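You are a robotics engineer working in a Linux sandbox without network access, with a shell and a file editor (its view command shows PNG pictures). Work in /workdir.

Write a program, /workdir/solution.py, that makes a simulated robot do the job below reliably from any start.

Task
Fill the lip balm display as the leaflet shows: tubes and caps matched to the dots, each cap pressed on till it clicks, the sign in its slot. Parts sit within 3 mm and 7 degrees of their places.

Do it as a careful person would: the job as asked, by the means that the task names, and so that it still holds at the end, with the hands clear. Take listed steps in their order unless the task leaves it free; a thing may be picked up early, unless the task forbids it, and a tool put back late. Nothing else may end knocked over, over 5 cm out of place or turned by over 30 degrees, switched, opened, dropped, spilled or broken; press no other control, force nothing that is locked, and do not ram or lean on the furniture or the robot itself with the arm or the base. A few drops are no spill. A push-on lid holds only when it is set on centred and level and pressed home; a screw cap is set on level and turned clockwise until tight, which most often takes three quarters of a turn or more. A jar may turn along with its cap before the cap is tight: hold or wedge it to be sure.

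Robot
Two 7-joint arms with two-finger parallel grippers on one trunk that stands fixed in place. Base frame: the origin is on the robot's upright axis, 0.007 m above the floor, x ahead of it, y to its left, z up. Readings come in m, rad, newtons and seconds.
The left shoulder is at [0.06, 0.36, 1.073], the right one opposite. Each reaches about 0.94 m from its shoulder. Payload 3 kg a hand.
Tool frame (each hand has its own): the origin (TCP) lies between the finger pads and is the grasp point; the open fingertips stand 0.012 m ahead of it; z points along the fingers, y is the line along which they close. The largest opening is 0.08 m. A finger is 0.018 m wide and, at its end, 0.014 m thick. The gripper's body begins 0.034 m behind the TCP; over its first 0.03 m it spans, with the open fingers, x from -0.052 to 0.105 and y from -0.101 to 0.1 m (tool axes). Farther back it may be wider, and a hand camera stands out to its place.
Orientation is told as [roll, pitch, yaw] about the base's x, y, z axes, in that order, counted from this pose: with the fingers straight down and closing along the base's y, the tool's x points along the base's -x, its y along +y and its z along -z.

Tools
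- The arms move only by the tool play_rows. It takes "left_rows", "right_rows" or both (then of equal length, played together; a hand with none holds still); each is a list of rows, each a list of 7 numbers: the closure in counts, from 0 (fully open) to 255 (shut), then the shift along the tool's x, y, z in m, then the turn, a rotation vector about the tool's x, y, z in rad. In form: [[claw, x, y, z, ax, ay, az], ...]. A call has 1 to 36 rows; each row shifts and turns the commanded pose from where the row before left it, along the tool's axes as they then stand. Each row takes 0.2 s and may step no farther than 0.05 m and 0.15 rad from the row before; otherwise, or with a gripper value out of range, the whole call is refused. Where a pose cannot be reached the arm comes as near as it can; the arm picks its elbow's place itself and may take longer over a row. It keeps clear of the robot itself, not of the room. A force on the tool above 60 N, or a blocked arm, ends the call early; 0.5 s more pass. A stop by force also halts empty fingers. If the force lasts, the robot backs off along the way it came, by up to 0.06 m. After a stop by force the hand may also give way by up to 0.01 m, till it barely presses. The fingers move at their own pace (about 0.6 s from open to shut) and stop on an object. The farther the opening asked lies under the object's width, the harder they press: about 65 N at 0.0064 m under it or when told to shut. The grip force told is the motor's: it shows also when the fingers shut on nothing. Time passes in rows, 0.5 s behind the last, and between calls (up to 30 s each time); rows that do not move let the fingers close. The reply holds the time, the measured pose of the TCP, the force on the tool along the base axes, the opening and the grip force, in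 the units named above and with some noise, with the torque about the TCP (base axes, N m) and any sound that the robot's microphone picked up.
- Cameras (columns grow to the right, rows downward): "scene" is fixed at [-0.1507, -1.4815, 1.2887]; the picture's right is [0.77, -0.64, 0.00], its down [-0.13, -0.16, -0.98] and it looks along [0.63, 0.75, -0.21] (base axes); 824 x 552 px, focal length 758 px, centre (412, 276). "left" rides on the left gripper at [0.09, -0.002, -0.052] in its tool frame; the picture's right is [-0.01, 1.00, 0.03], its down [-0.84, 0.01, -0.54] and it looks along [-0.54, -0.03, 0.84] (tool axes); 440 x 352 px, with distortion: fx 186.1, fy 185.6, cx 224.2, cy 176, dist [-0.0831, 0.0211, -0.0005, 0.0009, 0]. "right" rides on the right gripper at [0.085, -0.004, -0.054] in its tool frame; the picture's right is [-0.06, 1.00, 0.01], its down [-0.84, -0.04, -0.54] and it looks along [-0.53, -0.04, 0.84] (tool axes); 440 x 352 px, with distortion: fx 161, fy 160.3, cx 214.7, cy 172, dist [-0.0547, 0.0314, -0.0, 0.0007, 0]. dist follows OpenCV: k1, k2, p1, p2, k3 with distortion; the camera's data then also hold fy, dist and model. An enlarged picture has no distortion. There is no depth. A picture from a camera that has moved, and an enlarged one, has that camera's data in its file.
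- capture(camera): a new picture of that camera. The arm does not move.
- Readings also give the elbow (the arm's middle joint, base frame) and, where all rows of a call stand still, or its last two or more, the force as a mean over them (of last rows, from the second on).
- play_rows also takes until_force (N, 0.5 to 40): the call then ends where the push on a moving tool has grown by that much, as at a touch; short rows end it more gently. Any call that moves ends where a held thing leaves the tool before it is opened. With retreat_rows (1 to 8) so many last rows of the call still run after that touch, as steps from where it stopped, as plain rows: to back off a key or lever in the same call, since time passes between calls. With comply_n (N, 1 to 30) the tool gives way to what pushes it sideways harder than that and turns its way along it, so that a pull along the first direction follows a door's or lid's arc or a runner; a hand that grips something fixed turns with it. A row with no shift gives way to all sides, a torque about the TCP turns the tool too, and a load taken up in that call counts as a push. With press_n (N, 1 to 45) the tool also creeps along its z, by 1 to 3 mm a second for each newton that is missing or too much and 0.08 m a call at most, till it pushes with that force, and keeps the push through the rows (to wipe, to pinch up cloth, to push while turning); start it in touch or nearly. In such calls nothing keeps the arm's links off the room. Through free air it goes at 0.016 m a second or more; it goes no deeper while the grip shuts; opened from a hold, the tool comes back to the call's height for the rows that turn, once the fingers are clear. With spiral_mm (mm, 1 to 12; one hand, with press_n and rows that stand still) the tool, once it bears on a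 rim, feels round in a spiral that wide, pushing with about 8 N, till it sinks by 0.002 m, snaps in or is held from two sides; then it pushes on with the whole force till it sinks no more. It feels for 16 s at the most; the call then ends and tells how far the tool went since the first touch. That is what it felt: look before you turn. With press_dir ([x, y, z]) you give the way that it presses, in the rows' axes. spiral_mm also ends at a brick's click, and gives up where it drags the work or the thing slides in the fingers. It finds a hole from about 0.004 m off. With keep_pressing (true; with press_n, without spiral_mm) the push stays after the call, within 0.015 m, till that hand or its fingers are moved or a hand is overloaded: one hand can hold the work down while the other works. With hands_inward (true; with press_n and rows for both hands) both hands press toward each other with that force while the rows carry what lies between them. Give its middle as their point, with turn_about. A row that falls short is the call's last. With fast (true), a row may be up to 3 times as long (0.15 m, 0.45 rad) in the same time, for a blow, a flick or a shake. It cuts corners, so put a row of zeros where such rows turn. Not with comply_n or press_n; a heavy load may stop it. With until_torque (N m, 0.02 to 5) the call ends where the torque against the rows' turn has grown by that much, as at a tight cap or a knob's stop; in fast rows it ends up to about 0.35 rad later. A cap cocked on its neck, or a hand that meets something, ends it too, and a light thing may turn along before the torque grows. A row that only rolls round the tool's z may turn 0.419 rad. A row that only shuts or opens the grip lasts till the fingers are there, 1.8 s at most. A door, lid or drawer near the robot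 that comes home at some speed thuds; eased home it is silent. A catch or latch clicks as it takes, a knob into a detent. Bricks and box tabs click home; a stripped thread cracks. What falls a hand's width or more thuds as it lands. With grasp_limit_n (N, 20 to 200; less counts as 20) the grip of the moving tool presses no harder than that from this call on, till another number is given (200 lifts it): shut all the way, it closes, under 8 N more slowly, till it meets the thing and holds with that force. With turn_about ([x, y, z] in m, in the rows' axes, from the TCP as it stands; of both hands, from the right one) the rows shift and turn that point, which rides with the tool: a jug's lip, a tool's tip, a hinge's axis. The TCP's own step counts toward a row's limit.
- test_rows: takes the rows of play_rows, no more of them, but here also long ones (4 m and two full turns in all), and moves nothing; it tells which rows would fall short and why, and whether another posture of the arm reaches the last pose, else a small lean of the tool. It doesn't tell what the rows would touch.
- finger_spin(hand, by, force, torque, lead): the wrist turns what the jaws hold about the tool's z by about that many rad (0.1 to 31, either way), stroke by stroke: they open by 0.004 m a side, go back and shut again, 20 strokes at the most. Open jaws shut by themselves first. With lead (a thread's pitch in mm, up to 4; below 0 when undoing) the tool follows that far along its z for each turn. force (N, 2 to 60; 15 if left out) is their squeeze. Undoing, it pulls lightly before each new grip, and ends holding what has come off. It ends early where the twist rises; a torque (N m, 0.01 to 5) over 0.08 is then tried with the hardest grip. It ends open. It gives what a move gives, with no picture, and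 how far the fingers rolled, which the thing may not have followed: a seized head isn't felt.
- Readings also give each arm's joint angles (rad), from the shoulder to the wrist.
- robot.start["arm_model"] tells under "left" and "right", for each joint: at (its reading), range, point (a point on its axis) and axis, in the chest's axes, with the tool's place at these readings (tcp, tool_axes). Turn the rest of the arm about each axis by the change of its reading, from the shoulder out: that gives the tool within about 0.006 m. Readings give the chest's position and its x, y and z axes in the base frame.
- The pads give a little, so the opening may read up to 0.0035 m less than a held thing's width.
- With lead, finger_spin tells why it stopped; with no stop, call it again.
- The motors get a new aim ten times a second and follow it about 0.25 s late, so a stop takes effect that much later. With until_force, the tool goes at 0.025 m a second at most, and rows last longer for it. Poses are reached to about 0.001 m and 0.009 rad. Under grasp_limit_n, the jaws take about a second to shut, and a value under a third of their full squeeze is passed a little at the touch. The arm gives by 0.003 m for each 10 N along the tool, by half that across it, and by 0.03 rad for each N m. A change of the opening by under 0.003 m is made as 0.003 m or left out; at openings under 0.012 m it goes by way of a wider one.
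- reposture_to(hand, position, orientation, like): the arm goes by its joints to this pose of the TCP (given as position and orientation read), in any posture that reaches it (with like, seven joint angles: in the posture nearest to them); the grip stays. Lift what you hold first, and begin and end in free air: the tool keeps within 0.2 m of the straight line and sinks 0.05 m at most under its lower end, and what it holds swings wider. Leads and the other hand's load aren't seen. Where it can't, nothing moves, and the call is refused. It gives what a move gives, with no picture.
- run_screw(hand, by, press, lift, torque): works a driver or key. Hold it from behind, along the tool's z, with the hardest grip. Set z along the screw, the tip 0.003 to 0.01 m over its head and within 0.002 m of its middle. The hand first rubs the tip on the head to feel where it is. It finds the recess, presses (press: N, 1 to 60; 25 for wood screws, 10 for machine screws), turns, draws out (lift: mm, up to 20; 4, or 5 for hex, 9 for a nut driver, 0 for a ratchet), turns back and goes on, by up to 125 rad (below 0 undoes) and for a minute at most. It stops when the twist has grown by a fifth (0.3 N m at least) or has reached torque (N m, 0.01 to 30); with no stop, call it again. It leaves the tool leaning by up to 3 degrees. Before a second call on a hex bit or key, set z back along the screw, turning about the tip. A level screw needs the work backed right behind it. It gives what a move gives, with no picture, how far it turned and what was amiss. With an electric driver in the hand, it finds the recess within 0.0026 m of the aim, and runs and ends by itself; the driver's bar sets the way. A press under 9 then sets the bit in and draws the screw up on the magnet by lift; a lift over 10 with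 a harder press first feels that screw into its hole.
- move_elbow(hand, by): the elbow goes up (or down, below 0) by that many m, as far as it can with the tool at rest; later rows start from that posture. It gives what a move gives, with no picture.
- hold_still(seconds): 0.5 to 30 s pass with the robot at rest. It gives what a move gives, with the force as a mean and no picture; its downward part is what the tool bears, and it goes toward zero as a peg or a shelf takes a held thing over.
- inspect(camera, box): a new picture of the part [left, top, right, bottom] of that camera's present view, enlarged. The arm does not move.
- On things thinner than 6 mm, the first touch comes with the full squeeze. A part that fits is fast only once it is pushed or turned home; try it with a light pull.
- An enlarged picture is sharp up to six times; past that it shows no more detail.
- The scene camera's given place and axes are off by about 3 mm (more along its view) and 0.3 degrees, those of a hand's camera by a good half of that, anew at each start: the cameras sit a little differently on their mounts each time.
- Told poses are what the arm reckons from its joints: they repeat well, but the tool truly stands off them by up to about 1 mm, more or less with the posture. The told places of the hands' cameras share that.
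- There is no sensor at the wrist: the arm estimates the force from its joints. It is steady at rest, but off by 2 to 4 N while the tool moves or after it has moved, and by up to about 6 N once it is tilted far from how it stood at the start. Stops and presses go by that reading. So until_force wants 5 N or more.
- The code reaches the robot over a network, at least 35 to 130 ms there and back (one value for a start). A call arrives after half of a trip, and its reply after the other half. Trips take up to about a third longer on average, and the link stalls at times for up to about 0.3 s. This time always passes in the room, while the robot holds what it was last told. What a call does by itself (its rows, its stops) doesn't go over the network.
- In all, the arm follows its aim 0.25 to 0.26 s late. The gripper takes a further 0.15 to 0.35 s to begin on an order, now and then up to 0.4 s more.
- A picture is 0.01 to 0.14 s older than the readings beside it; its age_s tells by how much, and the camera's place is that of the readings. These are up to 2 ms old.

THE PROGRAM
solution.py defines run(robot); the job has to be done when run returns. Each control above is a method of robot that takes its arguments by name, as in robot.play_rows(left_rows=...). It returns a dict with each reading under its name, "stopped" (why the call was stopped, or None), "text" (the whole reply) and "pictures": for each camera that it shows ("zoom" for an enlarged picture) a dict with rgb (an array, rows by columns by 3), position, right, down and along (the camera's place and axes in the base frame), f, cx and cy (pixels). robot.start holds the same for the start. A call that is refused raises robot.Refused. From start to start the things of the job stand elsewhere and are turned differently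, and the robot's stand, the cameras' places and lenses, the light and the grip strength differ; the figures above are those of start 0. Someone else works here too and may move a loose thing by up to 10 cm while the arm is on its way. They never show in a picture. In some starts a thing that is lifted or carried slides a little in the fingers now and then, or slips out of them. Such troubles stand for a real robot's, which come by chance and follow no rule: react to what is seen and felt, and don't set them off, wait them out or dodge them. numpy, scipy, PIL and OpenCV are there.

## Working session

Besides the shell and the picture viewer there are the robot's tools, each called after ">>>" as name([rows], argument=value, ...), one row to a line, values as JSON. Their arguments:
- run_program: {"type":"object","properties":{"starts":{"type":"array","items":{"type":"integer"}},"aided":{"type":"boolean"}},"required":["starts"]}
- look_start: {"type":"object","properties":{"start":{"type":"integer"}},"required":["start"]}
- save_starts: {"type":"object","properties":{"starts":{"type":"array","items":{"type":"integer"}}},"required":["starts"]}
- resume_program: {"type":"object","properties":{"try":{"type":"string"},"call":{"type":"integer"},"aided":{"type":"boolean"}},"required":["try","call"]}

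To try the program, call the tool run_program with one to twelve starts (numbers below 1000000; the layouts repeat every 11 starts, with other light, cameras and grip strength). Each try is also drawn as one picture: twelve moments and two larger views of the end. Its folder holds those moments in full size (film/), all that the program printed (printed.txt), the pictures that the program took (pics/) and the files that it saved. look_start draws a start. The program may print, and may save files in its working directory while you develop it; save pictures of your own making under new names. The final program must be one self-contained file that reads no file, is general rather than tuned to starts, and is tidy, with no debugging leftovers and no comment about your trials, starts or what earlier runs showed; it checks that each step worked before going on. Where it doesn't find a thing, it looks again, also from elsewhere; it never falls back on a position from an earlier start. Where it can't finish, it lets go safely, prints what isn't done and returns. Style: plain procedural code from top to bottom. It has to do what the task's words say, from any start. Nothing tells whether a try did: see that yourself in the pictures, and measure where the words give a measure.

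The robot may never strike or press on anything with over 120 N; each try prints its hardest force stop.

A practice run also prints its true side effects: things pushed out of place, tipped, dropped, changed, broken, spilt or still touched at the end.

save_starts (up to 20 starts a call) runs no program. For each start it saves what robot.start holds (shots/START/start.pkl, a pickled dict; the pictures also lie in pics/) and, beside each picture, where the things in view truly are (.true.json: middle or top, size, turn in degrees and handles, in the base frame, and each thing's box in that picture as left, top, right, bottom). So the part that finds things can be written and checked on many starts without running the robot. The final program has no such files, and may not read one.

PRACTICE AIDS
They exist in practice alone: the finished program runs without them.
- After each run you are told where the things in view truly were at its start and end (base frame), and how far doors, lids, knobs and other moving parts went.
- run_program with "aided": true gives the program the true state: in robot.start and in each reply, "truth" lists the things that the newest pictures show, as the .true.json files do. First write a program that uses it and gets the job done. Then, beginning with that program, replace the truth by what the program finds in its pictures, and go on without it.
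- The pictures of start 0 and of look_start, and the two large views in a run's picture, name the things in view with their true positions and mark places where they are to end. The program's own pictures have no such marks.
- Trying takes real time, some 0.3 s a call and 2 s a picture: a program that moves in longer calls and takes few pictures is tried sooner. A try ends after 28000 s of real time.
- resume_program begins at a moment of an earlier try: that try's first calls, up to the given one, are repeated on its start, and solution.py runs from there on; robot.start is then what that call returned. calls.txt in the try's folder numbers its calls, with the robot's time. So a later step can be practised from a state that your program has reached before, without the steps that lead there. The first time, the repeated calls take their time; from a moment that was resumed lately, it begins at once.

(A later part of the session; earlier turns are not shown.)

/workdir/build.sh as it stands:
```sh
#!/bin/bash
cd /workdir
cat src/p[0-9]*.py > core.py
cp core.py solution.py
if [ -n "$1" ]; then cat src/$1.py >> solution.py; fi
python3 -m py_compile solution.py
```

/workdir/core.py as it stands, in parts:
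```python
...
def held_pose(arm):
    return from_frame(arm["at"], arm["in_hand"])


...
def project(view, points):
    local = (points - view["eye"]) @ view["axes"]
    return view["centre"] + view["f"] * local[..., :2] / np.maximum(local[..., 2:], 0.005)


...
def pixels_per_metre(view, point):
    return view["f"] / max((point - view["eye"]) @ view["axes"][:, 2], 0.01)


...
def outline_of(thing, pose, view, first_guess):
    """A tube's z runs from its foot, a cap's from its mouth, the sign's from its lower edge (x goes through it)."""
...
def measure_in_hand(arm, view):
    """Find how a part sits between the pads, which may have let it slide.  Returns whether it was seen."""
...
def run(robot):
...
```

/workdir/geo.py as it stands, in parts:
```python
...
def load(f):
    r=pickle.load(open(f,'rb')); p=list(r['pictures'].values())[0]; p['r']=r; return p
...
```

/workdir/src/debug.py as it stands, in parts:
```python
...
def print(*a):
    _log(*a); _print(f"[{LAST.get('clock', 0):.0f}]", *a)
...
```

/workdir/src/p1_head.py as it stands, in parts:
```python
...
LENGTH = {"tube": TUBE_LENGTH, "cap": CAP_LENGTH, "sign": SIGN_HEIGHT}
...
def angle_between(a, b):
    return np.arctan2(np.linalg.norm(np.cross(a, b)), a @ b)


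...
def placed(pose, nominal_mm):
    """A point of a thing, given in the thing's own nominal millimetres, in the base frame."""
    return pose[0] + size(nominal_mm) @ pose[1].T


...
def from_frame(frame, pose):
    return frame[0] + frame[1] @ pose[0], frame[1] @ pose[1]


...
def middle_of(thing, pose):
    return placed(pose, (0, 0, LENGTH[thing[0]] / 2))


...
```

```bash
cd /workdir && cat src/p8_sign.py src/p9_job.py src/debug.py
```

```text
# ---------------------------------------------------------------- putting in the sign

def watch(robot, watcher, point):
    """Put the free hand's camera in front of the sign that has its lower edge at this point."""
    place = point + (-0.255, watcher["side"] * 0.11, 0.135)
    watcher["claw"] = 0
    travel(robot, watcher, (place, tool_axes(np.arctan2(*(point - place)[1::-1]), 0.25)))


def view_of_sign(robot, arm, pose):
    """A picture of the sign and the stand.  Its camera is shifted to agree with the stand's known pose."""
    view = look_at(robot, arm, [(STAND, world["stand"]), (SIGN, pose)], 0.008)
    seen, share = fit_pose([view], STAND, world["stand"], 0.003, (0, 0, 0.01), 0.004)
    if share < 0.5:
        raise RuntimeError("the stand is not seen")
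    view["eye"] = view["eye"] + seat_of(SIGN)[0] - placed(seen, (SLOT_X, 0, SLOT_TOP - SLOT_DEPTH))
    return view


def measure_sign_in_hand(arm, view):
    """Find from the front how the sign sits between the pads, which may have let it slide or turn."""
    before, hidden = held_pose(arm), hidden_test(SIGN)
    x, y, z = before[1].T

    def adjusted(pose, numbers):
        return shifted(turned_about(pose, arm["at"][0], numbers[2] * x), numbers[0] * y + numbers[1] * z)

    results = []
    for swing, slide in product((0, -10, 10, -20, 20, -32, 32), (0, -8, -16, 6)):
        start = adjusted(before, (0, slide * MM, swing * DEG))
        numbers, share, _ = fit_outline([view], lambda n, _: sign_outline(adjusted(start, n), view, True),
                                        (0.006, 0.005, 0.1), 0.01, hidden)
        results.append((share, adjusted(start, numbers)))
        if share > 0.7:
            break
    share, pose = max(results, key=lambda each: each[0])
    if share < 0.4:
        raise RuntimeError("the sign is not seen in the hand")
    arm["in_hand"] = in_frame(arm["at"], pose)


def near_end(arm):
    """Which of the held sign's ends is on the side of the hand's camera: 1 for the left one, -1 for the right one."""
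    return np.sign(arm["in_hand"][1][0, 1])


def measure_near_end(arm, view):
    """Correct the sign's place across its face by the end that the holding hand sees edge on."""
    before, end = held_pose(arm), near_end(arm) * SIGN_HALF_LENGTH
    x = before[1][:, 0]

    def outline(numbers, _):
        return [line(*placed(shifted(before, (numbers[0] + face * numbers[1]) * x), [(face, end, 1), (face, end, 6)]),
                     face * x, "light", 10) for face in (-1.2, 1.2)]

    if abs((view["eye"] - before[0]) @ before[1][:, 1]) > size(SIGN_HALF_LENGTH + 8):
        numbers, share, count = fit_outline([view], outline, (1.5 * MM, 0.2 * MM), 0.003, hidden_test(SIGN))
        if share > 0.7 and count > 12:
            arm["in_hand"] = in_frame(arm["at"], shifted(before, numbers[0] * x))


def corner_depths(robot, arm):
    """Look how deep in the slot the held sign's two lower corners are."""
    measure_sign_in_hand(arm, view_of_sign(robot, other_arm(arm), held_pose(arm)))
    ends = placed(held_pose(arm), [(0, -SIGN_HALF_LENGTH, 0), (0, SIGN_HALF_LENGTH, 0)])
    return slot_entry(0, 0)[0][2] - ends[:, 2]


def hand_over(robot, giver):
    """Pass the sign to the other hand in free air."""
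    taker = other_arm(giver)
    park(robot, taker)
    travel(robot, giver, tool_holding((np.array([0.69, 0, world["mat"]]), np.eye(3)), giver["in_hand"]))
    watch(robot, taker, held_pose(giver)[0])
    measure_sign_in_hand(giver, look_at(robot, taker, [(SIGN, held_pose(giver))], 0.025))
    park(robot, taker)
    _, in_hand = plan_take_over(giver)
    if in_hand is None:
        raise RuntimeError("there is no room for the other hand on the sign")
    grasp = tool_holding(held_pose(giver), in_hand)
    taker["claw"] = claw_for(SIGN_OPENING)
    travel(robot, taker, drawn_back(grasp, 0.05))
    play(robot, taker, [grasp], 0.004, until_force=8)
    if np.linalg.norm(taker["at"][0] - grasp[0]) > 4 * MM:
        raise RuntimeError("the other hand did not reach the sign")
    grip(robot, taker, SIGN)
    taker.update(held=SIGN, in_hand=in_hand)
    let_go(robot, giver, SIGN_OPENING)
    move(robot, giver, [drawn_back(giver["aim"], 0.05)], 0.01)
    park(robot, giver)


def carry_sign(robot, arm):
    """Bring the held sign over its slot, with the other hand watching.  Returns the lean that the reach calls for."""
    park(robot, other_arm(arm))
    for _ in range(3):
        cost, lean = best_lean(arm, arm["in_hand"], obstacles(seat_of(SIGN)[0], SIGN))
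        if cost == np.inf:
            break
        travel(robot, arm, tool_holding(slot_entry(lean, 0), arm["in_hand"]))
        if check_stand(look_at(robot, arm, [(STAND, world["stand"])], 0.04)):
            move(robot, arm, [tool_holding(slot_entry(lean, -0.03), arm["in_hand"])], 0.02)
            watch(robot, other_arm(arm), seat_of(SIGN)[0])
            corner_depths(robot, arm)
            return lean
    raise RuntimeError("the slot is out of reach")


def enter_slot(robot, arm, lean, aside):
    """Put one corner into the slot, bring it to the slot's end, then level the sign and lower it.

    Returns whether it went in; if not, it is lifted clear again.
    """
    dip, depth = near_end(arm) * 4 * DEG, depth_at(lean)
    move(robot, arm, [tool_holding(slot_entry(lean, -0.008, dip, 0.003), arm["in_hand"])], 0.01)
    view = look_at(robot, arm, [(STAND, world["stand"])])
    if not check_stand(view):
        raise RuntimeError("the stand has moved")
    corner_depths(robot, arm)
    measure_near_end(arm, view)
    start = shifted(slot_entry(lean, -0.003, dip, 0.003), aside * world["stand"][1][:, 0])
    move(robot, arm, [tool_holding(shifted(start, 0.002 * UP), arm["in_hand"])])
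    corner = (0, near_end(arm) * SIGN_HALF_LENGTH, 0)
    play(robot, arm, [shifted(arm["aim"], placed(start, corner) - placed(held_pose(arm), corner))], still=2)
    as_aimed = in_frame(arm["aim"], slot_entry(lean, -0.003, dip, 0.003))

    def go(*entries, **options):
        play(robot, arm, [tool_holding(slot_entry(lean, *entry), as_aimed) for entry in entries], 0.004, **options)

    go((0.005, dip, 0.003), until_force=6)
    depths = corner_depths(robot, arm)
    if depths.max() > 2.5 * MM:
        go((0.005, dip, -0.8 * MM), (0.006, dip / 2, -0.8 * MM))
        go((min(depth, 0.009),), (depth + 0.003 * (lean < 4 * DEG),), until_force=7)
        depths = corner_depths(robot, arm)
        if depths.min() > 0.5 * depth and depths.max() > depth - 4 * MM:
            return True
    move(robot, arm, [shifted(arm["aim"], (max(depths.max(), 0) + 0.008) * start[1][:, 2])], 0.01)
    return False


def insert_sign(robot, arm):
    """Stand the held sign in its slot and let go."""
    lean = carry_sign(robot, arm)
    if not any(enter_slot(robot, arm, lean, aside * MM) for aside in (0, 0, -1.3, 1.3, -2.6, 2.6)):
        raise RuntimeError("the sign would not go into its slot")
    world["loose"][SIGN] = held_pose(arm)
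    let_go(robot, arm, SIGN_OPENING)
    move(robot, arm, [shifted(arm["aim"], 0.035 * slot_entry(lean, 0)[1][:, 2])], 0.01)


def confirm_sign(robot):
    """Look whether the sign stands right in its slot.  If not it stays a loose thing, to be taken again."""
    views = [view_of_sign(robot, arm, world["loose"][SIGN]) for arm in arms.values()]
    fits = [fit_pose(views, SIGN, start, (0.003, 0.002, 0.008), (0.03, 0.15, 0.02), 0.008)
            for start in (world["loose"][SIGN], seat_of(SIGN))]
    pose, share = max(fits, key=lambda each: each[1])
    if share < 0.4:
        raise RuntimeError("the sign is not seen in its slot")
    world["loose"][SIGN] = pose
    if is_in_place(SIGN, pose):
        del world["loose"][SIGN]
        world["done"].add(SIGN)


# ---------------------------------------------------------------- the job

def is_finished(thing):
    return thing in world["done"] and (thing[0] != "cap" or thing in world["clicked"])


def unfinished():
    """What is still to do in each of the leaflet's steps, leaving out the steps that are complete."""
    steps = [[thing for thing in step if not is_finished(thing)] for step in LEAFLET_STEPS]
    return [step for step in steps if step]


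def work_on(robot, things):
    """Take one of these things a stage further toward its place."""
    holder = next((arm for arm in arms.values() if arm["held"]), None)
    unpressed = [thing for thing in things if thing in world["done"]]
    found = [thing for thing in things if thing in world["loose"]]
    if holder and holder["held"] == SIGN:
        at_slot, _ = best_lean(holder, holder["in_hand"], obstacles(seat_of(SIGN)[0], SIGN))
        if at_slot > least_slot_cost() + HANDOVER_COST:
            hand_over(robot, holder)
        else:
            insert_sign(robot, holder)
            confirm_sign(robot)
    elif holder and holder["held"] in things and holder["tries_left"]:
        holder["tries_left"] -= 1
        fit_part(robot, holder)
    elif holder:
        set_down(robot, holder)
    elif unpressed:
        press_cap(robot, unpressed[0])
    elif found == [SIGN]:
        pick_sign(robot)
    elif found:
        pick_part(robot, sorted(found, key=lambda thing: thing not in world["relayed"]))
    else:
        raise RuntimeError("not found: " + ", ".join(named(thing) for thing in things))


def draw_back(robot):
    """Lift both hands and take them back from the work."""
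    for arm in sorted(arms.values(), key=lambda each: each["at"][0][0]):
        try:
            park(robot, arm)
        except (RuntimeError, robot.Refused) as trouble:
            print("Trouble while drawing back:", trouble)


def run(robot):
    # The mat's height and the kit's scale begin as rough guesses, which the first survey replaces.
    world.update(mat=0.75, scale=1.0, stand=None, far=0.0, clicks=0,
                 loose={}, done=set(), clicked=set(), relayed=[], missed=[])
    start_arms(robot)
    surveyed, fewest_left, stages, troubles = False, np.inf, 0, 0
    while stages < 24 and troubles < 7:
        try:
            if not surveyed:
                for arm in arms.values():
                    if not arm["camera_shift"].any() and not arm["held"]:
                        calibrate_camera(robot, arm)
                survey(robot)
                surveyed = True
            if not unfinished():
                break
            work_on(robot, unfinished()[0])
        except (RuntimeError, robot.Refused) as trouble:
            print("Trouble:", trouble)
            surveyed, troubles = False, troubles + 1
            draw_back(robot)
        stages += 1
        if sum(map(len, unfinished())) < fewest_left:
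            fewest_left, stages, troubles = sum(map(len, unfinished())), 0, 0
    for arm in arms.values():
        if arm["held"] and arm["held"] != SIGN:
            try:
                set_down(robot, arm)
            except (RuntimeError, robot.Refused) as trouble:
                print("Trouble while setting down:", trouble)
    draw_back(robot)
    missing = [named(thing) for step in unfinished() for thing in step]
    print("Not done: " + ", ".join(missing) if missing else "The display is filled.")


# ================================================================ DEBUG (not part of the final program)
import pickle, time, traceback, copy
np.set_printoptions(precision=2, suppress=True, linewidth=200)
SNAPS, TRUTHS, LAST = [], [], {}
LOG, MOVES = open('log.txt', 'w'), open('moves.txt', 'w')
_print = print
def _log(*a): _print(f"[{LAST.get('clock', 0):.0f}]", *a, file=LOG, flush=True)
def print(*a):
    _log(*a); _print(f"[{LAST.get('clock', 0):.0f}]", *a)
_note = note
def note(reply):
    LAST['clock'], LAST['reply'] = reply['clock'], reply
    if 'truth' in reply: LAST['truth'] = reply['truth']
    first = reply['text'].split('\n')
    odd = [l for l in first if any(k in l.lower() for k in ('snap', 'click', 'thud', 'sound', 'short', 'left the', 'leaves', 'crack', 'heard'))]
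    if odd: _log('   REPLY', [l[:200] for l in odd])
    elif reply['stopped'] and 'force on the tool changed' not in reply['stopped']: _log('   STOP', reply['stopped'])
    _note(reply)
_look = look
def look(robot, arm, points, margin=0.01):
    v = _look(robot, arm, points, margin)
    SNAPS.append(copy.deepcopy(({k: x for k, x in world.items() if k != 'views'}, arms, arm['name'], traceback.extract_stack()[-3].name + '>' + traceback.extract_stack()[-2].name, LAST.get('clock'))))
    TRUTHS.append(LAST.get('truth'))
    return v
def _wrap(name, show):
    f = globals()[name]
    def g(*a, **k):
        r = f(*a, **k)
        try:
            s = show(r, *a, **k)
            if s: _log(name, f'#{len(SNAPS) - 1}', s)
        except Exception as e: _log(name, 'show failed', repr(e))
        return r
    globals()[name] = g
def _survey_errors():
    T = LAST.get('all', {})
    out = []
    for th, p in world['loose'].items():
        c = placed(p, (0, 0, LENGTH[th[0]] / 2))
        ts = [np.array(t['centre']) for t in T.values() if th[0] in t['name']]
        if ts:
            e = min(np.linalg.norm(c - t) for t in ts)
            if e > 0.003: out.append((th, round(float(e) * 1e3, 1)))
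    return out
def _tool(arm, pose):
    if pose is None: return 'None'
    z = pose[1][:, 2]
    return f"{arm['name']} p={pose[0] * 1e3} spin={np.degrees(sum(wrist_turn(arm, pose))):.0f} tilt={np.degrees(angle_between(z, -UP)):.0f} stretch={stretch(arm, pose[0], z):.3f}"
def _inhand(arm):
    p, R = arm['in_hand']; return f"in_hand={p * 1e3} ang={np.degrees(np.arctan2(R[0, 2], -R[2, 2])):.1f}"
_wrap('calibrate_camera', lambda r, robot, arm: f"{arm['name']} {arm['camera_shift'] * 1e3}")
_survey = survey
def survey(robot):
    LAST['all'] = {}
    _survey(robot)
_wrap('survey', lambda r, robot: f"mat={world['mat']:.4f} k={world['scale']:.4f} stand={world['stand'][0] * 1e3} {np.degrees(yaw_of(world['stand'][1])):.1f} loose={len(world['loose'])} lying={[t for t, p in world['loose'].items() if not is_upright(p)]} errors={_survey_errors()}")
_wrap('plan_part', lambda r, thing, goal: f"{thing} cost={r[0]:.1f} {_tool(r[1], r[2])}")
_wrap('plan_press', lambda r, cap: f"{cap} cost={r[0]:.1f} {_tool(r[1], r[2])}")
_wrap('plan_sign', lambda r: f"cost={r[0]:.1f} {_tool(r[1], r[2])} {r[3][0] * 1e3} slot={best_lean(r[1], r[3], obstacles(seat_of(SIGN)[0], SIGN))}")
_wrap('take', lambda r, robot, arm, thing, in_hand=None: f"{thing} w={arm['width'] * 1e3:.1f} {_inhand(arm)}")
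def _err(thing, pose):
    T = LAST.get('truth')
    if not T: return ''
    T = T['things'] if isinstance(T, dict) else T
    c = placed(pose, (0, 0, LENGTH[thing[0]] / 2))
    T = [t for t in T if thing[0] in t['name']]
    if not T: return ' no truth'
    t = min(T, key=lambda t: np.linalg.norm(c - t['centre']))
    return f" err={(c - t['centre']) * 1e3} true tilt={t.get('tilt')} mine={np.degrees(angle_between(pose[1][:, 2], UP)):.1f}"
_wrap('measure_in_hand', lambda r, arm, view: f'{r} ' + _inhand(arm) + _err(arm['held'], held_pose(arm)))
_wrap('measure_sign_in_hand', lambda r, arm, view: f"{_inhand(arm)}" + _err(SIGN, held_pose(arm)))
_wrap('measure_near_end', lambda r, arm, view: f"{_inhand(arm)}")
_wrap('corner_depths', lambda r, robot, arm: f"{r * 1e3} at {(held_pose(arm)[0] - slot_entry(0, 0)[0]) @ world['stand'][1] * 1e3} F={arm['force']}")
_wrap('plan_take_over', lambda r, giver: f"cost={r[0]:.1f} {_tool(other_arm(giver), tool_holding(held_pose(giver), r[1]))} giver {_tool(giver, giver['at'])}")
_wrap('hand_over', lambda r, robot, giver: f"w={other_arm(giver)['width']}")
_wrap('enter_slot', lambda r, robot, arm, lean, aside: f"{r} lean={lean / DEG:.0f} aside={aside}")
_wrap('line_up', lambda r, robot, arm: f"off={(held_pose(arm)[0] - r) * 1e3} vs seat={(r - mouth_of(arm['held'])) * 1e3} {_tool(arm, arm['at'])}")
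_wrap('push_in', lambda r, robot, arm, mouth, depth: f"{r} off={(held_pose(arm)[0] - mouth) / world['scale'] * 1e3} F={arm['force']}")
_wrap('find_things', lambda r, views, last: f'{r:.2f} views={len(views)}')
_wrap('set_down', lambda r, robot, arm: f"{world['loose'][world['relayed'][-1]][0] * 1e3}")
_wrap('insert_sign', lambda r, robot, arm: f"{(world['loose'][SIGN][0] - seat_of(SIGN)[0]) @ world['stand'][1] * 1e3} F={arm['force']}")
_wrap('feel_in', lambda r, robot, arm: 'spiral')
_wrap('confirm_seated', lambda r, robot, arm, thing: f"{thing} {(r[0] - seat_of(thing)[0]) * 1e3} {np.degrees(r[1][:2, 2])}")
_wrap('press_cap', lambda r, robot, cap: f"{cap} ok")
_wrap('confirm_sign', lambda r, robot: 'done' if SIGN in world['done'] else f"not right {(world['loose'][SIGN][0] - seat_of(SIGN)[0]) * 1e3} {np.degrees(world['loose'][SIGN][1][:2, 2])}")
_play = play
def play(robot, arm, poses, step=0.046, still=0, **options):
    want = (poses or [arm['aim']])[-1]
    try: r = _play(robot, arm, poses, step, still, **options)
    finally:
        rep = LAST['reply']; st = traceback.extract_stack()
        extra = [l for l in rep['text'].split('\n') if not l.startswith(('left_', 'right_', 'clock', 'chest'))]
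        _print(f"[{LAST['clock']:.1f}] {'>'.join(s.name for s in st[-4:-1] if s.name != 'g')} {arm['name'][0]} at={arm['at'][0] * 1e3} miss={(arm['at'][0] - want[0]) * 1e3} {np.degrees(Rotation.from_matrix(arm['at'][1] @ want[1].T).as_rotvec()).round(1)} F={arm['force']} T={np.array(rep[arm['name'] + '_ft_torque'])} w={arm['width'] * 1e3:.1f} g={rep[arm['name'] + '_gripper_force']} q={np.array(rep[arm['name'] + '_joint angles'])} {extra}", file=MOVES, flush=True)
    if 'press_n' in options: _log('   press', options['press_n'], arm['force'], arm['at'][0] * 1e3)
    return r
_run = run
class _Robot:
    def __init__(self, robot): self.robot = robot
    def __getattr__(self, name): return getattr(self.robot, name)
    def inspect(self, **k):
        r = self.robot.inspect(**k)
        LAST['truth'] = T = r.get('truth')
        if T:
            for t in (T['things'] if isinstance(T, dict) else T): LAST.setdefault('all', {})[t['name'], tuple(t['centre'])] = t
        return r
def run(robot):
    t = time.time()
    try: _run(_Robot(robot))
    finally:
        pickle.dump(SNAPS, open('snaps.pkl', 'wb')); pickle.dump(TRUTHS, open('truths.pkl', 'wb')); _log('real', round(time.time() - t), 'cpu', round(time.process_time()), 'pictures', len(SNAPS))
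# deliberate drops (development only)
DROPS = {}
_take2 = take
def take(robot, arm, thing, in_hand=None):
    _take2(robot, arm, thing, in_hand)
    LAST['takes'] = LAST.get('takes', 0) + 1
    if DROPS.get('when', lambda n, thing: False)(LAST['takes'], thing): LAST['drop'] = arm['name']
_travel = travel
def travel(robot, arm, pose):
    LAST['armed'] = LAST.get('drop') == arm['name']
    try: _travel(robot, arm, pose)
    finally: LAST['armed'] = False
def _play_rows(self, **k):
    key = str(LAST.get('drop')) + '_rows'
    if not (LAST.get('armed') and key in k): return self.robot.play_rows(**k)
    rng = LAST.setdefault('rng', np.random.default_rng(int(world['mat'] * 1e7) + DROPS.get('seed', 0)))
    LAST['drop'] = None
    rows = [list(r) for r in k[key]]
    i = int(rng.integers(1, max(min(len(rows) - 4, 26), 2)))
    rows = rows[:i + 3]
    for r in rows[i:]: r[0] = 170
    r = dict(self.robot.play_rows(**{key: rows + [[170] + [0] * 6] * 2 + [[255] + [0] * 6] * 3}))
    r['stopped'] = 'the held thing left the tool (test)'; r['text'] += '\nthe held thing left the tool (test)'
    _log('DROP at', np.array(r[key[:-5] + '_position']) * 1e3)
    return r
_Robot.play_rows = _play_rows
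```

```bash
cd /workdir; cat snap.py dropset.py t_drop.py mkresume.py lg.sh; nproc; ls runs | tail -50
```

```text
"""load(run, i): restore world/arms at picture i of a debug run and return its view."""
import pickle,glob,json,copy,numpy as np,cv2,core as C
from off import draw,grid
np.set_printoptions(precision=2,suppress=True,linewidth=190)
_c={}
def run(r):
    d=(glob.glob(f'runs/{r}') or glob.glob(f'runs/{r}*'))[0]
    if d not in _c: _c[d]=pickle.load(open(d+'/snaps.pkl','rb')),sorted(glob.glob(d+'/pics/*_zoom.png'),key=lambda f:int(f.split('/')[-1].split('_')[0]))
    return _c[d]
def load(r,i):
    S,F=run(r); w,a,name,caller,clock=copy.deepcopy(S[i])
    C.world.clear();C.world.update(w);C.arms.clear();C.arms.update(a)
    p=json.load(open(F[i][:-4]+'.json')); p['rgb']=cv2.imread(F[i])[:,:,::-1].copy()
    return C.make_view(C.arms[name],p)
def callers(r): return [(i,s[2],s[3]) for i,s in enumerate(run(r)[0])]
"""surveys of the drop runs: (run, first snap, last snap) + merged truth"""
import pickle,glob,numpy as np,snap,core as C
def sets(pat='021_*'):
    out=[]
    for d in sorted(glob.glob('runs/'+pat)):
        r=d.split('/')[-1]; c=snap.callers(r); cur=[]
        for i,_,who in c+[(0,'','')]:
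            if who.endswith('overview'): cur.append(i)
            elif cur: out.append((r,cur)); cur=[]
    return out
_T={}
def truth(r,idx):
    if r not in _T: _T[r]=pickle.load(open(f'runs/{r}/truths.pkl','rb'))
    m={}
    for i in idx:
        t=_T[r][i] or []; t=t['things'] if isinstance(t,dict) else t
        for x in t:
            for k in list(m):
                if k[0]==x['name'] and np.linalg.norm(np.subtract(k[1],x['centre']))<0.004: del m[k]
            m[x['name'],tuple(x['centre'])]=x
    return list(m.values())
if __name__=='__main__':
    S=sets()
    for r,idx in S:
        if len(idx)==30:
            print(r,idx[0],[(x['name'][-4:],x['centre'],x['tilt'],x['yaw']) for x in truth(r,idx) if x['tilt']>3])
import sys,time,snap,dropset,cv2,numpy as np,core as C
bad=tot=0
for r,idx in dropset.sets(sys.argv[1] if len(sys.argv)>1 else '021_*'):
    if len(idx)<18: continue
    views=[snap.load(r,i) for i in idx[:18]]
    snap.load(r,idx[0]); T=dropset.truth(r,idx); t0=time.time()
    C.follow_stand(views); worst=C.find_things(views,C.world['loose']); out=[]
    for th in [(k,c) for k in ('tube','cap') for c in C.HOLES]:
        if th in C.world['done']: continue
        p=C.world['loose'].get(th)
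        if p is None: out.append((th,'missing')); continue
        c=C.placed(p,(0,0,C.LENGTH[th[0]]/2)); t=min((t for t in T if th[0] in t['name']),key=lambda t:np.linalg.norm(c-t['centre']))
        e=np.linalg.norm(c-t['centre'])*1e3; tilt=np.degrees(C.angle_between(p[1][:,2],C.UP))
        tot+=t['tilt']>5
        if e>4.2 or abs(tilt-t['tilt'])>10: out.append((' '.join(th),round(e,1),round(tilt),t['tilt']))
    bad+=len(out)
    print(r,idx[0],f'{worst:.2f} {time.time()-t0:.0f}s',str(out).replace('np.float64',''))
print(bad,tot)
"""mkresume.py run snap body.py : solution = core + debug + state of snapshot + body (defines go(robot))"""
import sys,pickle,base64,glob,subprocess
subprocess.run(['./build.sh','debug'])
S=pickle.load(open(f'runs/{sys.argv[1]}/snaps.pkl','rb'))[int(sys.argv[2])]
open('solution.py','a').write(f'''
import base64
_STATE = pickle.loads(base64.b64decode({base64.b64encode(pickle.dumps(S[:2]))!r}))
'''+open(sys.argv[3]).read()+'''
def _run(robot):
    world.update(_STATE[0]); arms.update(_STATE[1]); world['views'] = []
    go(robot)
''')
#!/bin/bash
# lg.sh run from to : log lines between robot times
awk -v a=${2:-0} -v b=${3:-99999} '{t=substr($1,2,length($1)-2)+0; if(t>=a&&t<=b) print}' runs/$1/log.txt | grep -v "   press" | cut -c1-${W:-175}
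2
006_start4
006_start5
006_start6
006_start7
006_start8
006_start9
007_start1
008_start1
009_start1
010_start0
010_start1
010_start3
010_start6
011_start1
011_start6
012_start1
013_start1
014_start1
014_start3
014_start7
014_start8
015_start8
016_start1
017_start10
017_start19
017_start8
018_start8
019_start10
020_start10
020_start3
020_start6
020_start8
021_start0
021_start1
021_start2
021_start4
021_start5
021_start9
022_start22
022_start23
022_start24
022_start25
022_start26
022_start27
022_start28
022_start29
022_start30
022_start31
023_start29
024_start28
```

```bash
cd /workdir && cat t_signplan.py t_tmp.py; cat b1.py; for s in 22 23 24 25 26 28 29 30 31; do echo "== $s"; grep -E "plan_sign|plan_take_over|insert_sign|confirm_sign|enter_slot|take .*sign" runs/022_start$s/log.txt | cut -c1-210; done
```

```text
import pickle,glob,json,sys,numpy as np,core as C
np.set_printoptions(precision=3,suppress=True,linewidth=200)
class R: pass
def setup(s):
    r=R(); r.start=pickle.load(open(f'shots/{s}/start.pkl','rb'))
    C.world.clear(); C.world.update(mat=0.75, scale=1.0, stand=None, far=0.0, clicks=0,loose={}, done=set(), clicked=set(), relayed=[], missed=[])
    C.start_arms(r)
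    T={}
    for f in glob.glob(f'shots/{s}/pics/*.true.json'):
        j=json.load(open(f)); j=j['things'] if isinstance(j,dict) else j
        for t in j: T[t['name'],tuple(t['centre'])]=t
    T=list(T.values())
    st=[t for t in T if 'display stand' in t['name']][0]; sg=[t for t in T if 'header' in t['name']][0]
    C.world['scale']=st['size'][0]/0.18; m=C.world['mat']=st['foot_top_z'][0]
    C.world['stand']=np.r_[st['centre'][:2],m],C.yawed(np.radians((st['yaw']+180)%180-90))
    C.world['loose'][C.SIGN]=np.r_[sg['centre'][:2],sg['foot_top_z'][0]],C.yawed(np.radians((sg['yaw']+180)%180-90))
    C.world['done']={(k,c) for k in ('tube','cap') for c in C.HOLES}
    C.world['far']=max(C.placed(C.world['stand'],C.bounds_of(C.STAND))[:,0].max(),C.placed(C.world['loose'][C.SIGN],C.bounds_of(C.SIGN))[:,0].max())
    return T
if __name__=='__main__':
  for s in range(20):
    try: setup(s)
    except Exception as e: print(s,repr(e)); continue
    c,a,tool,ih=C.plan_sign()
    if a is None: print(s,'none'); continue
    cl,lean=C.best_lean(a,ih)
    t=C.tool_holding(C.slot_entry(lean,0.017),ih)
    print(s,s%11,'stand',C.world['stand'][0],round(np.degrees(C.yaw_of(C.world['stand'][1]))),'sign',C.world['loose'][C.SIGN][0][:2],a['name'],f'cost {c:.1f} slot {cl:.1f} lean {np.degrees(lean):.0f} stretch pick {C.stretch(a,tool[0],tool[1][:,2]):.3f} slot {C.stretch(a,t[0],t[1][:,2]):.3f} above {C.stretch(a,C.raised_to(t,C.world["mat"]+.245)[0],t[1][:,2]):.3f}',ih[0]*1e3, round(np.degrees(np.arctan2(ih[1][0,2],-ih[1][2,2]))))
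from t_signplan import *
import time
def show(s):
    t0=time.time()
    c,a,tool,ih=C.plan_sign()
    if a is None: print(s,'none'); return
    t1=time.time()-t0
    sp=C.obstacles(C.seat_of(C.SIGN)[0],C.SIGN)
    cl,lean=C.best_lean(a,ih,sp)
    p=C.world['loose'][C.SIGN]
    ang=lambda ih:(round(np.degrees(np.arctan2(ih[1][0,2],-ih[1][2,2]))), round(-ih[0]@ih[1][:,1]*1e3), int(np.sign(ih[1][0,1])))
    msg=''
    if cl>C.least_slot_cost()+C.HANDOVER_COST:
        a['in_hand']=ih; a['at']=C.tool_holding((np.array([.69,0,C.world['mat']+.15]),np.eye(3)),ih)
        c2,ih2=C.plan_take_over(a)
        msg=f'HANDOVER {c2:.1f} {ang(ih2)} {C.best_lean(C.other_arm(a),ih2,sp)}' if ih2 else 'HANDOVER none'
    print(s,C.world['stand'][0][:2],round(np.degrees(C.yaw_of(C.world['stand'][1]))),p[0][:2],round(np.degrees(C.yaw_of(p[1]))),a['name'],f'cost {c:.1f} slot {cl:.1f} lean {np.degrees(lean):.0f} picklean {np.degrees(np.arcsin(abs(tool[1][2,1]))):.0f}', ang(ih), f'{t1:.1f}s',msg)
for s in range(11):
    setup(s); show(s)
rng=np.random.default_rng(0)
for i in range(20):
    setup(i%11); w=C.world
    st=np.array([rng.uniform(.765,.81),rng.uniform(-.07,.15),w['mat']])
    w['stand']=st,C.yawed(np.radians(rng.uniform(-23,23)))
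    w['loose'][C.SIGN]=st+(rng.uniform(.06,.115),rng.uniform(-.27,-.21),0.002),C.yawed(np.radians(rng.uniform(-15,15)))
    w['far']=max(C.placed(w['stand'],C.bounds_of(C.STAND))[:,0].max(),C.placed(w['loose'][C.SIGN],C.bounds_of(C.SIGN))[:,0].max())
    show('r')
def go(robot):

    try: work_on(robot, [SIGN])
    except RuntimeError as e: print(e)
== 22
[534] plan_sign #92 cost=0.9 right p=[ 825.26 -290.24  815.26] spin=86 tilt=20 stretch=0.662 [23.97 -0.   69.24] slot=(np.float64(2.511697563229002e-11), 0.0)
[550] take #94 ('sign', 'stripe') w=2.4 in_hand=[23.97 -0.   69.24] ang=-20.0
[570] enter_slot #100 True lean=0 aside=0.0
[575] insert_sign #100 [-0.42  0.49 -0.25] F=[-1.1 -1.1 -0.2]
[575] confirm_sign #102 done
== 23
[520] plan_sign #92 cost=5.4 right p=[ 855.38 -328.41  827.41] spin=88 tilt=22 stretch=0.674 [-21.04   0.    83.18] slot=(np.float64(0.41315901125654747), 0.0)
[535] take #94 ('sign', 'stripe') w=2.2 in_hand=[-21.04   0.    83.18] ang=-20.0
[555] enter_slot #100 True lean=0 aside=0.0
[560] insert_sign #100 [0.78 0.03 0.12] F=[-0.3 -0.6 -0.2]
[560] confirm_sign #102 done
== 24
[599] plan_sign #108 cost=4.0 right p=[ 853.71 -367.84  823.18] spin=86 tilt=21 stretch=0.687 [-22.17   0.    87.45] slot=(np.float64(1.4355607761873301), 0.0)
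[660] enter_slot #128 True lean=0 aside=0.0
[665] insert_sign #128 [-0.08 -0.45  0.24] F=[-0.1 -1.7  0.8]
[665] confirm_sign #130 done
== 25
[604] plan_sign #98 cost=16.5 right p=[ 874.14 -145.95  810.15] spin=105 tilt=18 stretch=0.700 [-46.12   0.    69.81] slot=(inf, 0.0)
[628] take #100 ('sign', 'stripe') w=2.2 in_hand=[-46.12   0.    69.81] ang=0.0
[640] plan_take_over #101 cost=4.3 left p=[688.78  48.99 976.77] spin=-90 tilt=38 stretch=0.570 giver right p=[689.1 -46.2 974.3] spin=90 tilt=0 stretch=0.624
[683] enter_slot #107 True lean=0 aside=0.0
[688] insert_sign #107 [ 0.69 -0.14 -0.29] F=[1.9 0.2 0.5]
[688] confirm_sign #109 done
== 26
[584] plan_sign #108 cost=6.5 right p=[ 833.47 -348.8   810.44] spin=85 tilt=21 stretch=0.659 [-20.64   0.    81.63] slot=(np.float64(3.361859821416596), 0.05235987755982989)
[599] take #110 ('sign', 'stripe') w=2.2 in_hand=[-20.64   0.    81.63] ang=-20.0
[620] enter_slot #116 True lean=3 aside=0.0
[625] insert_sign #116 [ 1.35  0.93 -0.01] F=[-0.2  2.5 -0.9]
[625] confirm_sign #118 done
== 28
[682] plan_sign #121 cost=17.9 right p=[ 882.   -163.99  810.56] spin=99 tilt=36 stretch=0.700 [-7.05  0.   87.77] slot=(np.float64(2.555279758994467), 0.05235987755982989)
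[723] plan_sign #135 cost=14.5 right p=[ 877.41 -162.49  809.74] spin=98 tilt=35 stretch=0.699 [-7.05  0.   87.77] slot=(np.float64(2.1570344352363993), 0.0)
== 29
[500] plan_sign #92 cost=11.1 right p=[ 866.15 -281.13  814.08] spin=89 tilt=16 stretch=0.682 [-35.91   0.    81.19] slot=(np.float64(12.768422223109889), 0.20943951023931956)
[555] plan_take_over #107 cost=1.5 left p=[691.04  52.4  957.88] spin=-90 tilt=32 stretch=0.577 giver right p=[690.9 -49.7 980. ] spin=90 tilt=10 stretch=0.609
[594] enter_slot #113 True lean=0 aside=0.0
[597] insert_sign #113 [ 0.2  -0.76 -0.3 ] F=[0.5 1.  0.4]
[597] confirm_sign #115 done
== 30
[621] plan_sign #94 cost=19.3 right p=[ 901.39 -213.66  807.82] spin=95 tilt=21 stretch=0.711 [-33.99   0.    77.03] slot=(inf, 0.0)
[636] take #96 ('sign', 'stripe') w=2.4 in_hand=[-33.99   0.    77.03] ang=-10.0
[651] plan_take_over #97 cost=2.0 left p=[690.12  47.26 975.39] spin=-90 tilt=27 stretch=0.583 giver right p=[690.  -46.9 972.4] spin=90 tilt=10 stretch=0.606
[696] enter_slot #103 True lean=0 aside=0.0
[700] insert_sign #103 [-0.46 -0.99 -0.3 ] F=[ 1.1 -0.5 -1.1]
[700] confirm_sign #105 done
== 31
[656] plan_sign #118 cost=1.2 right p=[ 824.99 -332.45  825.49] spin=81 tilt=10 stretch=0.666 [-35.17   0.    79.58] slot=(np.float64(0.20875969366311015), 0.0)
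[670] take #120 ('sign', 'stripe') w=2.3 in_hand=[-35.17   0.    79.58] ang=-10.0
[690] enter_slot #126 True lean=0 aside=0.0
[695] insert_sign #126 [ 0.73  0.31 -0.19] F=[ 0.6 -2.8  0.9]
[695] confirm_sign #128 done
```

```bash
cd /workdir && ls runs/023_start29 runs/024_start28 runs/022_start25; cut -c1-260 runs/023_start29/moves.txt | head -40
```

```text
runs/022_start25:
calls.txt
film
film.png
log.txt
pics
printed.txt
snaps.pkl
solution.py
truths.pkl

runs/023_start29:
calls.txt
film
film.png
log.txt
moves.txt
printed.txt
snaps.pkl
solution.py
truths.pkl

runs/024_start28:
calls.txt
film
film.png
log.txt
moves.txt
pics
printed.txt
snaps.pkl
solution.py
truths.pkl
[511.5] take>grip>set_fingers r at=[ 868.5 -281.5  815.4] miss=[ 0.8 -0.4  1.7] [ 0.1  0.7 -0.4] F=[ 4.4 -1.2  2.2] T=[ 0.39  0.53 -0.2 ] w=5.5 g=26.1 q=[-0.04  1.05  0.18  1.21 -0.01  0.59 -1.52] ["right joints allow a turn about the tool's z of: [4.014, -2.4
[512.6] take>grip>set_fingers r at=[ 868.4 -281.5  815.5] miss=[-0.1  0.   0.1] [ 0.1  0.7 -0.4] F=[ 4.2 -1.3  2.4] T=[ 0.39  0.55 -0.2 ] w=5.5 g=25.5 q=[-0.04  1.05  0.18  1.21 -0.01  0.59 -1.52] ["right joints allow a turn about the tool's z of: [4.014, -2.4
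[513.8] take>grip>set_fingers r at=[ 868.3 -281.5  815.6] miss=[-0.2  0.   0.2] [ 0.2  0.8 -0.3] F=[ 3.7 -1.3  2.6] T=[ 0.42  0.54 -0.2 ] w=5.5 g=25.7 q=[-0.04  1.05  0.18  1.21 -0.01  0.59 -1.52] ["right joints allow a turn about the tool's z of: [4.014, -2.4
[515.7] take>move r at=[ 867.8 -278.5  839.3] miss=[-2.98  3.05 -6.01] [-0.5  1.3 -0.1] F=[ 0.8  3.2 -6.4] T=[-0.15  0.69 -0.39] w=5.0 g=26.2 q=[-0.04  1.    0.18  1.22 -0.02  0.63 -1.51] ["right joints allow a turn about the tool's z of: [4.014, -2.443]"]
[516.9] take>move r at=[ 867.7 -278.5  839.5] miss=[-3.08  3.05 -5.81] [-0.5  1.3 -0.1] F=[ 0.   2.9 -5.9] T=[-0.09  0.68 -0.38] w=5.0 g=26.5 q=[-0.04  1.    0.18  1.22 -0.02  0.63 -1.51] ["right joints allow a turn about the tool's z of: [4.014, -2.443]"]
[518.2] take>move r at=[ 872.7 -284.6  849.7] miss=[ 1.92 -3.05  4.39] [-0.1 -0.  -0.1] F=[ 0.4 -0.3  0.9] T=[ 0.31  0.08 -0.17] w=2.5 g=26.3 q=[-0.05  1.    0.19  1.22 -0.01  0.62 -1.53] ["right joints allow a turn about the tool's z of: [4.014, -2.443]"]
```

```bash
cd /workdir && cat > t_cap.py <<'E'
"""re-run measure_in_hand on all logged in-hand pictures and compare with the truth"""
import sys,glob,re,pickle,numpy as np,snap,core as C
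rows=[]
for d in sorted(glob.glob('runs/'+sys.argv[1])):
    r=d.split('/')[-1]; T=pickle.load(open(d+'/truths.pkl','rb'))
    for l in open(d+'/log.txt'):
        m=re.search(r'measure_in_hand #(\d+)',l)
        if not m: continue
        i=int(m.group(1)); S=snap.run(r)[0][i]
        if S[1][S[2]]['held'] is None or S[1][S[2]]['held'][0] not in sys.argv[2]: continue
        v=snap.load(r,i); arm=v['arm']; th=arm['held']
        ok=C.measure_in_hand(arm,v); p=C.held_pose(arm); c=C.middle_of(th,p)
        t=T[i]['things'] if isinstance(T[i],dict) else T[i]; t=[x for x in t if th[0] in x['name']]
        if not t: continue
        t=min(t,key=lambda x:np.linalg.norm(c-x['centre'])); e=(c-t['centre'])*1e3
        if np.linalg.norm(e)>15: continue
        to=v['eye']-C.placed(p,(0,0,C.LENGTH[th[0]])); el=90-np.degrees(C.angle_between(to,p[1][:,2]))
        dt=np.degrees(C.angle_between(p[1][:,2],C.UP))-t['tilt']
        rows.append((el,*e,dt))
        if not ok or abs(dt)>3 or np.linalg.norm(e)>2.2: print(r,i,th,ok,f'el={el:.0f}',e,f'{dt:.1f}')
rows=np.array(rows)
for a in range(-30,90,10):
    s=rows[(rows[:,0]>=a)&(rows[:,0]<a+10)]
    if len(s): print(a,len(s),s[:,1:].mean(0),s[:,1:].std(0))
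E
./build.sh && time python3 t_cap.py '022_*' cap
```

```text
022_start22 42 ('cap', 'orange') True el=23 [-0.67 -0.01  0.41] 5.1
022_start22 44 ('cap', 'orange') True el=23 [-0.22 -0.4   0.37] -4.8
022_start22 46 ('cap', 'orange') True el=23 [0.14 0.16 0.02] -4.8
022_start23 42 ('cap', 'orange') True el=30 [-0.08 -0.54 -0.92] 7.9
022_start23 44 ('cap', 'orange') True el=30 [-0.98 -1.09 -0.02] -7.8
022_start23 46 ('cap', 'orange') True el=30 [-0.8  -0.52  0.35] -3.9
022_start24 42 ('cap', 'red') True el=9 [-0.65 -2.13 -0.65] 0.3
022_start24 95 ('cap', 'blue') True el=30 [-2.32 -0.03  0.46] 0.2
022_start24 105 ('cap', 'pink') True el=14 [-1.93 -1.89 -0.1 ] 0.3
022_start24 107 ('cap', 'pink') True el=14 [-1.79 -1.71 -0.5 ] 0.3
022_start25 46 ('cap', 'green') True el=49 [-0.92  0.7  -2.55] 8.9
022_start25 48 ('cap', 'green') True el=49 [-2.33  0.58 -2.12] -8.7
022_start25 52 ('cap', 'orange') True el=52 [-1.71  1.28 -4.37] 11.2
022_start25 53 ('cap', 'orange') True el=52 [-3.29  1.67 -4.54] -10.9
022_start25 62 ('cap', 'yellow') True el=-2 [-1.21 -0.51 -0.32] 7.0
022_start25 64 ('cap', 'yellow') True el=-2 [-1.06 -0.12 -0.84] -6.8
022_start25 89 ('cap', 'pink') True el=26 [-1.87 -0.42  0.39] 4.9
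022_start25 91 ('cap', 'pink') True el=26 [-1.72 -0.6   0.41] -4.7
022_start27 37 ('cap', 'red') True el=31 [ 1.25 -1.54  1.18] 0.1
022_start27 46 ('cap', 'orange') True el=62 [1.31 1.04 2.01] 0.1
022_start27 48 ('cap', 'orange') True el=62 [0.7  0.77 2.47] 0.1
022_start27 58 ('cap', 'green') True el=38 [ 0.15  0.37 -0.1 ] 16.1
022_start27 71 ('cap', 'green') True el=42 [-0.1  -0.1  -7.31] -16.9
022_start27 73 ('cap', 'green') True el=39 [-0.26 -0.46 -1.01] -16.9
022_start27 75 ('cap', 'green') True el=22 [2.17 1.01 1.88] -0.7
022_start27 77 ('cap', 'green') True el=22 [2.01 0.92 0.94] -1.0
022_start27 141 ('cap', 'purple') True el=16 [-1.67 -1.55  0.25] -1.0
022_start27 168 ('cap', 'purple') True el=22 [-0.96 -1.03 -0.53] 4.0
022_start27 169 ('cap', 'purple') True el=22 [-0.54 -1.04 -0.66] -3.9
022_start29 48 ('cap', 'yellow') True el=24 [-0.4  -0.71 -0.29] 4.7
022_start29 50 ('cap', 'yellow') True el=24 [-0.28 -0.55  0.61] -4.9
022_start29 52 ('cap', 'yellow') True el=24 [-0.89 -0.74  0.34] -4.7
022_start29 56 ('cap', 'green') True el=24 [-0.09 -0.29 -0.27] 5.0
022_start29 58 ('cap', 'green') True el=24 [-0.14 -0.54  0.23] -4.9
022_start31 78 ('cap', 'yellow') True el=27 [-1.2  -1.71  1.24] 0.2
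022_start31 117 ('cap', 'pink') True el=17 [-2.4  -0.69  0.78] 0.1
-10 2 [-1.13 -0.32 -0.58  0.1 ] [0.08 0.2  0.26 6.94]
0 22 [-0.67 -0.27 -0.33 -0.05] [0.39 0.69 0.62 0.33]
10 56 [-0.93 -0.61  0.16  0.07] [0.56 0.77 0.52 0.57]
20 46 [-0.69 -0.57  0.45 -0.2 ] [0.84 0.7  0.54 2.98]
30 14 [-0.25 -0.38 -0.   -0.07] [0.59 0.94 0.69 6.24]
40 5 [-0.32 -0.   -1.99 -3.5 ] [1.21 0.56 3.06 8.71]
50 6 [-0.13  0.39 -1.31  0.15] [1.75 0.89 2.25 6.38]
60 10 [0.79 0.37 1.36 0.25] [0.3  0.37 0.55 0.08]
real	0m13.891s
user	0m13.847s
sys	0m0.144s
```

```bash
cd /workdir && grep -n "def draw" -A32 off.py | head -60; cat > t_tmp2.py <<'E'
import snap,cv2,numpy as np,core as C
ims=[]
for r,i in (('022_start22',42),('022_start23',42),('022_start25',46),('022_start25',52),('022_start25',62),('022_start25',89),('022_start27',58),('022_start29',48)):
    v=snap.load(r,i); a=v['arm']; p=C.from_frame(v['tool'],a['in_hand'])
    c=C.project(v,C.middle_of(a['held'],p)); h=int(0.02*C.pixels_per_metre(v,p[0]))
    im=np.ascontiguousarray(v['raw'].astype(np.uint8)[:,:,::-1]); k=380/(2*h)
    M=np.array([[k,0,190-k*c[0]],[0,k,190-k*c[1]]]); im=cv2.warpAffine(im,M,(380,380),flags=cv2.INTER_CUBIC)
    for s in C.outline_of(a['held'],p,v,p):
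        for q in C.project(v,s[0]): cv2.circle(im,tuple(int(x) for x in M@np.r_[q,1]),1,(255,0,255),-1)
    ims.append(im)
cv2.imwrite('v/a.png',np.vstack([np.hstack(ims[:4]),np.hstack(ims[4:])]))
E
python3 t_tmp2.py
```

```text
20:def draw(view,things,z=2,crop=False):
21-    im=np.clip(255*(view['rgb']/255)**0.75,0,255).astype(np.uint8)[:,:,::-1]
22-    im=cv2.resize(im,None,fx=z,fy=z,interpolation=cv2.INTER_CUBIC)
23-    for thing,pose in things.items():
24-        strokes=C.outline_of(thing,pose,view,pose)
25-        n,e,vis,found=C.match_outline(view,strokes,3,C.hidden_test(thing,('tube',thing[1])))
26-        px=C.project(view,np.concatenate([s[0] for s in strokes]))
27-        for p,q,v,f in zip(px,e,vis,found):
28-            if not np.all(np.abs(p)<5000): continue
29-            ok=f and np.linalg.norm(p-q)<1.3
30-            cv2.circle(im,tuple(np.round(((p+0.5)*z-0.5)*4).astype(int).tolist()),4,(0,255,0) if ok else (0,0,255) if v else (255,128,0),-1,cv2.LINE_AA,2)
31-    if crop:
32-        lo=np.maximum((px.min(0)-12)*z,0).astype(int);hi=((px.max(0)+12)*z).astype(int); im=im[lo[1]:hi[1],lo[0]:hi[0]]
33-    return im[::-1,::-1].copy()
34-def grid(ims,cols):
35-    rows=[hcat(ims[i:i+cols]) for i in range(0,len(ims),cols)];W=max(r.shape[1] for r in rows)
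36-    return np.vstack([np.pad(r,((0,3),(0,W-r.shape[1]),(0,0))) for r in rows])
```

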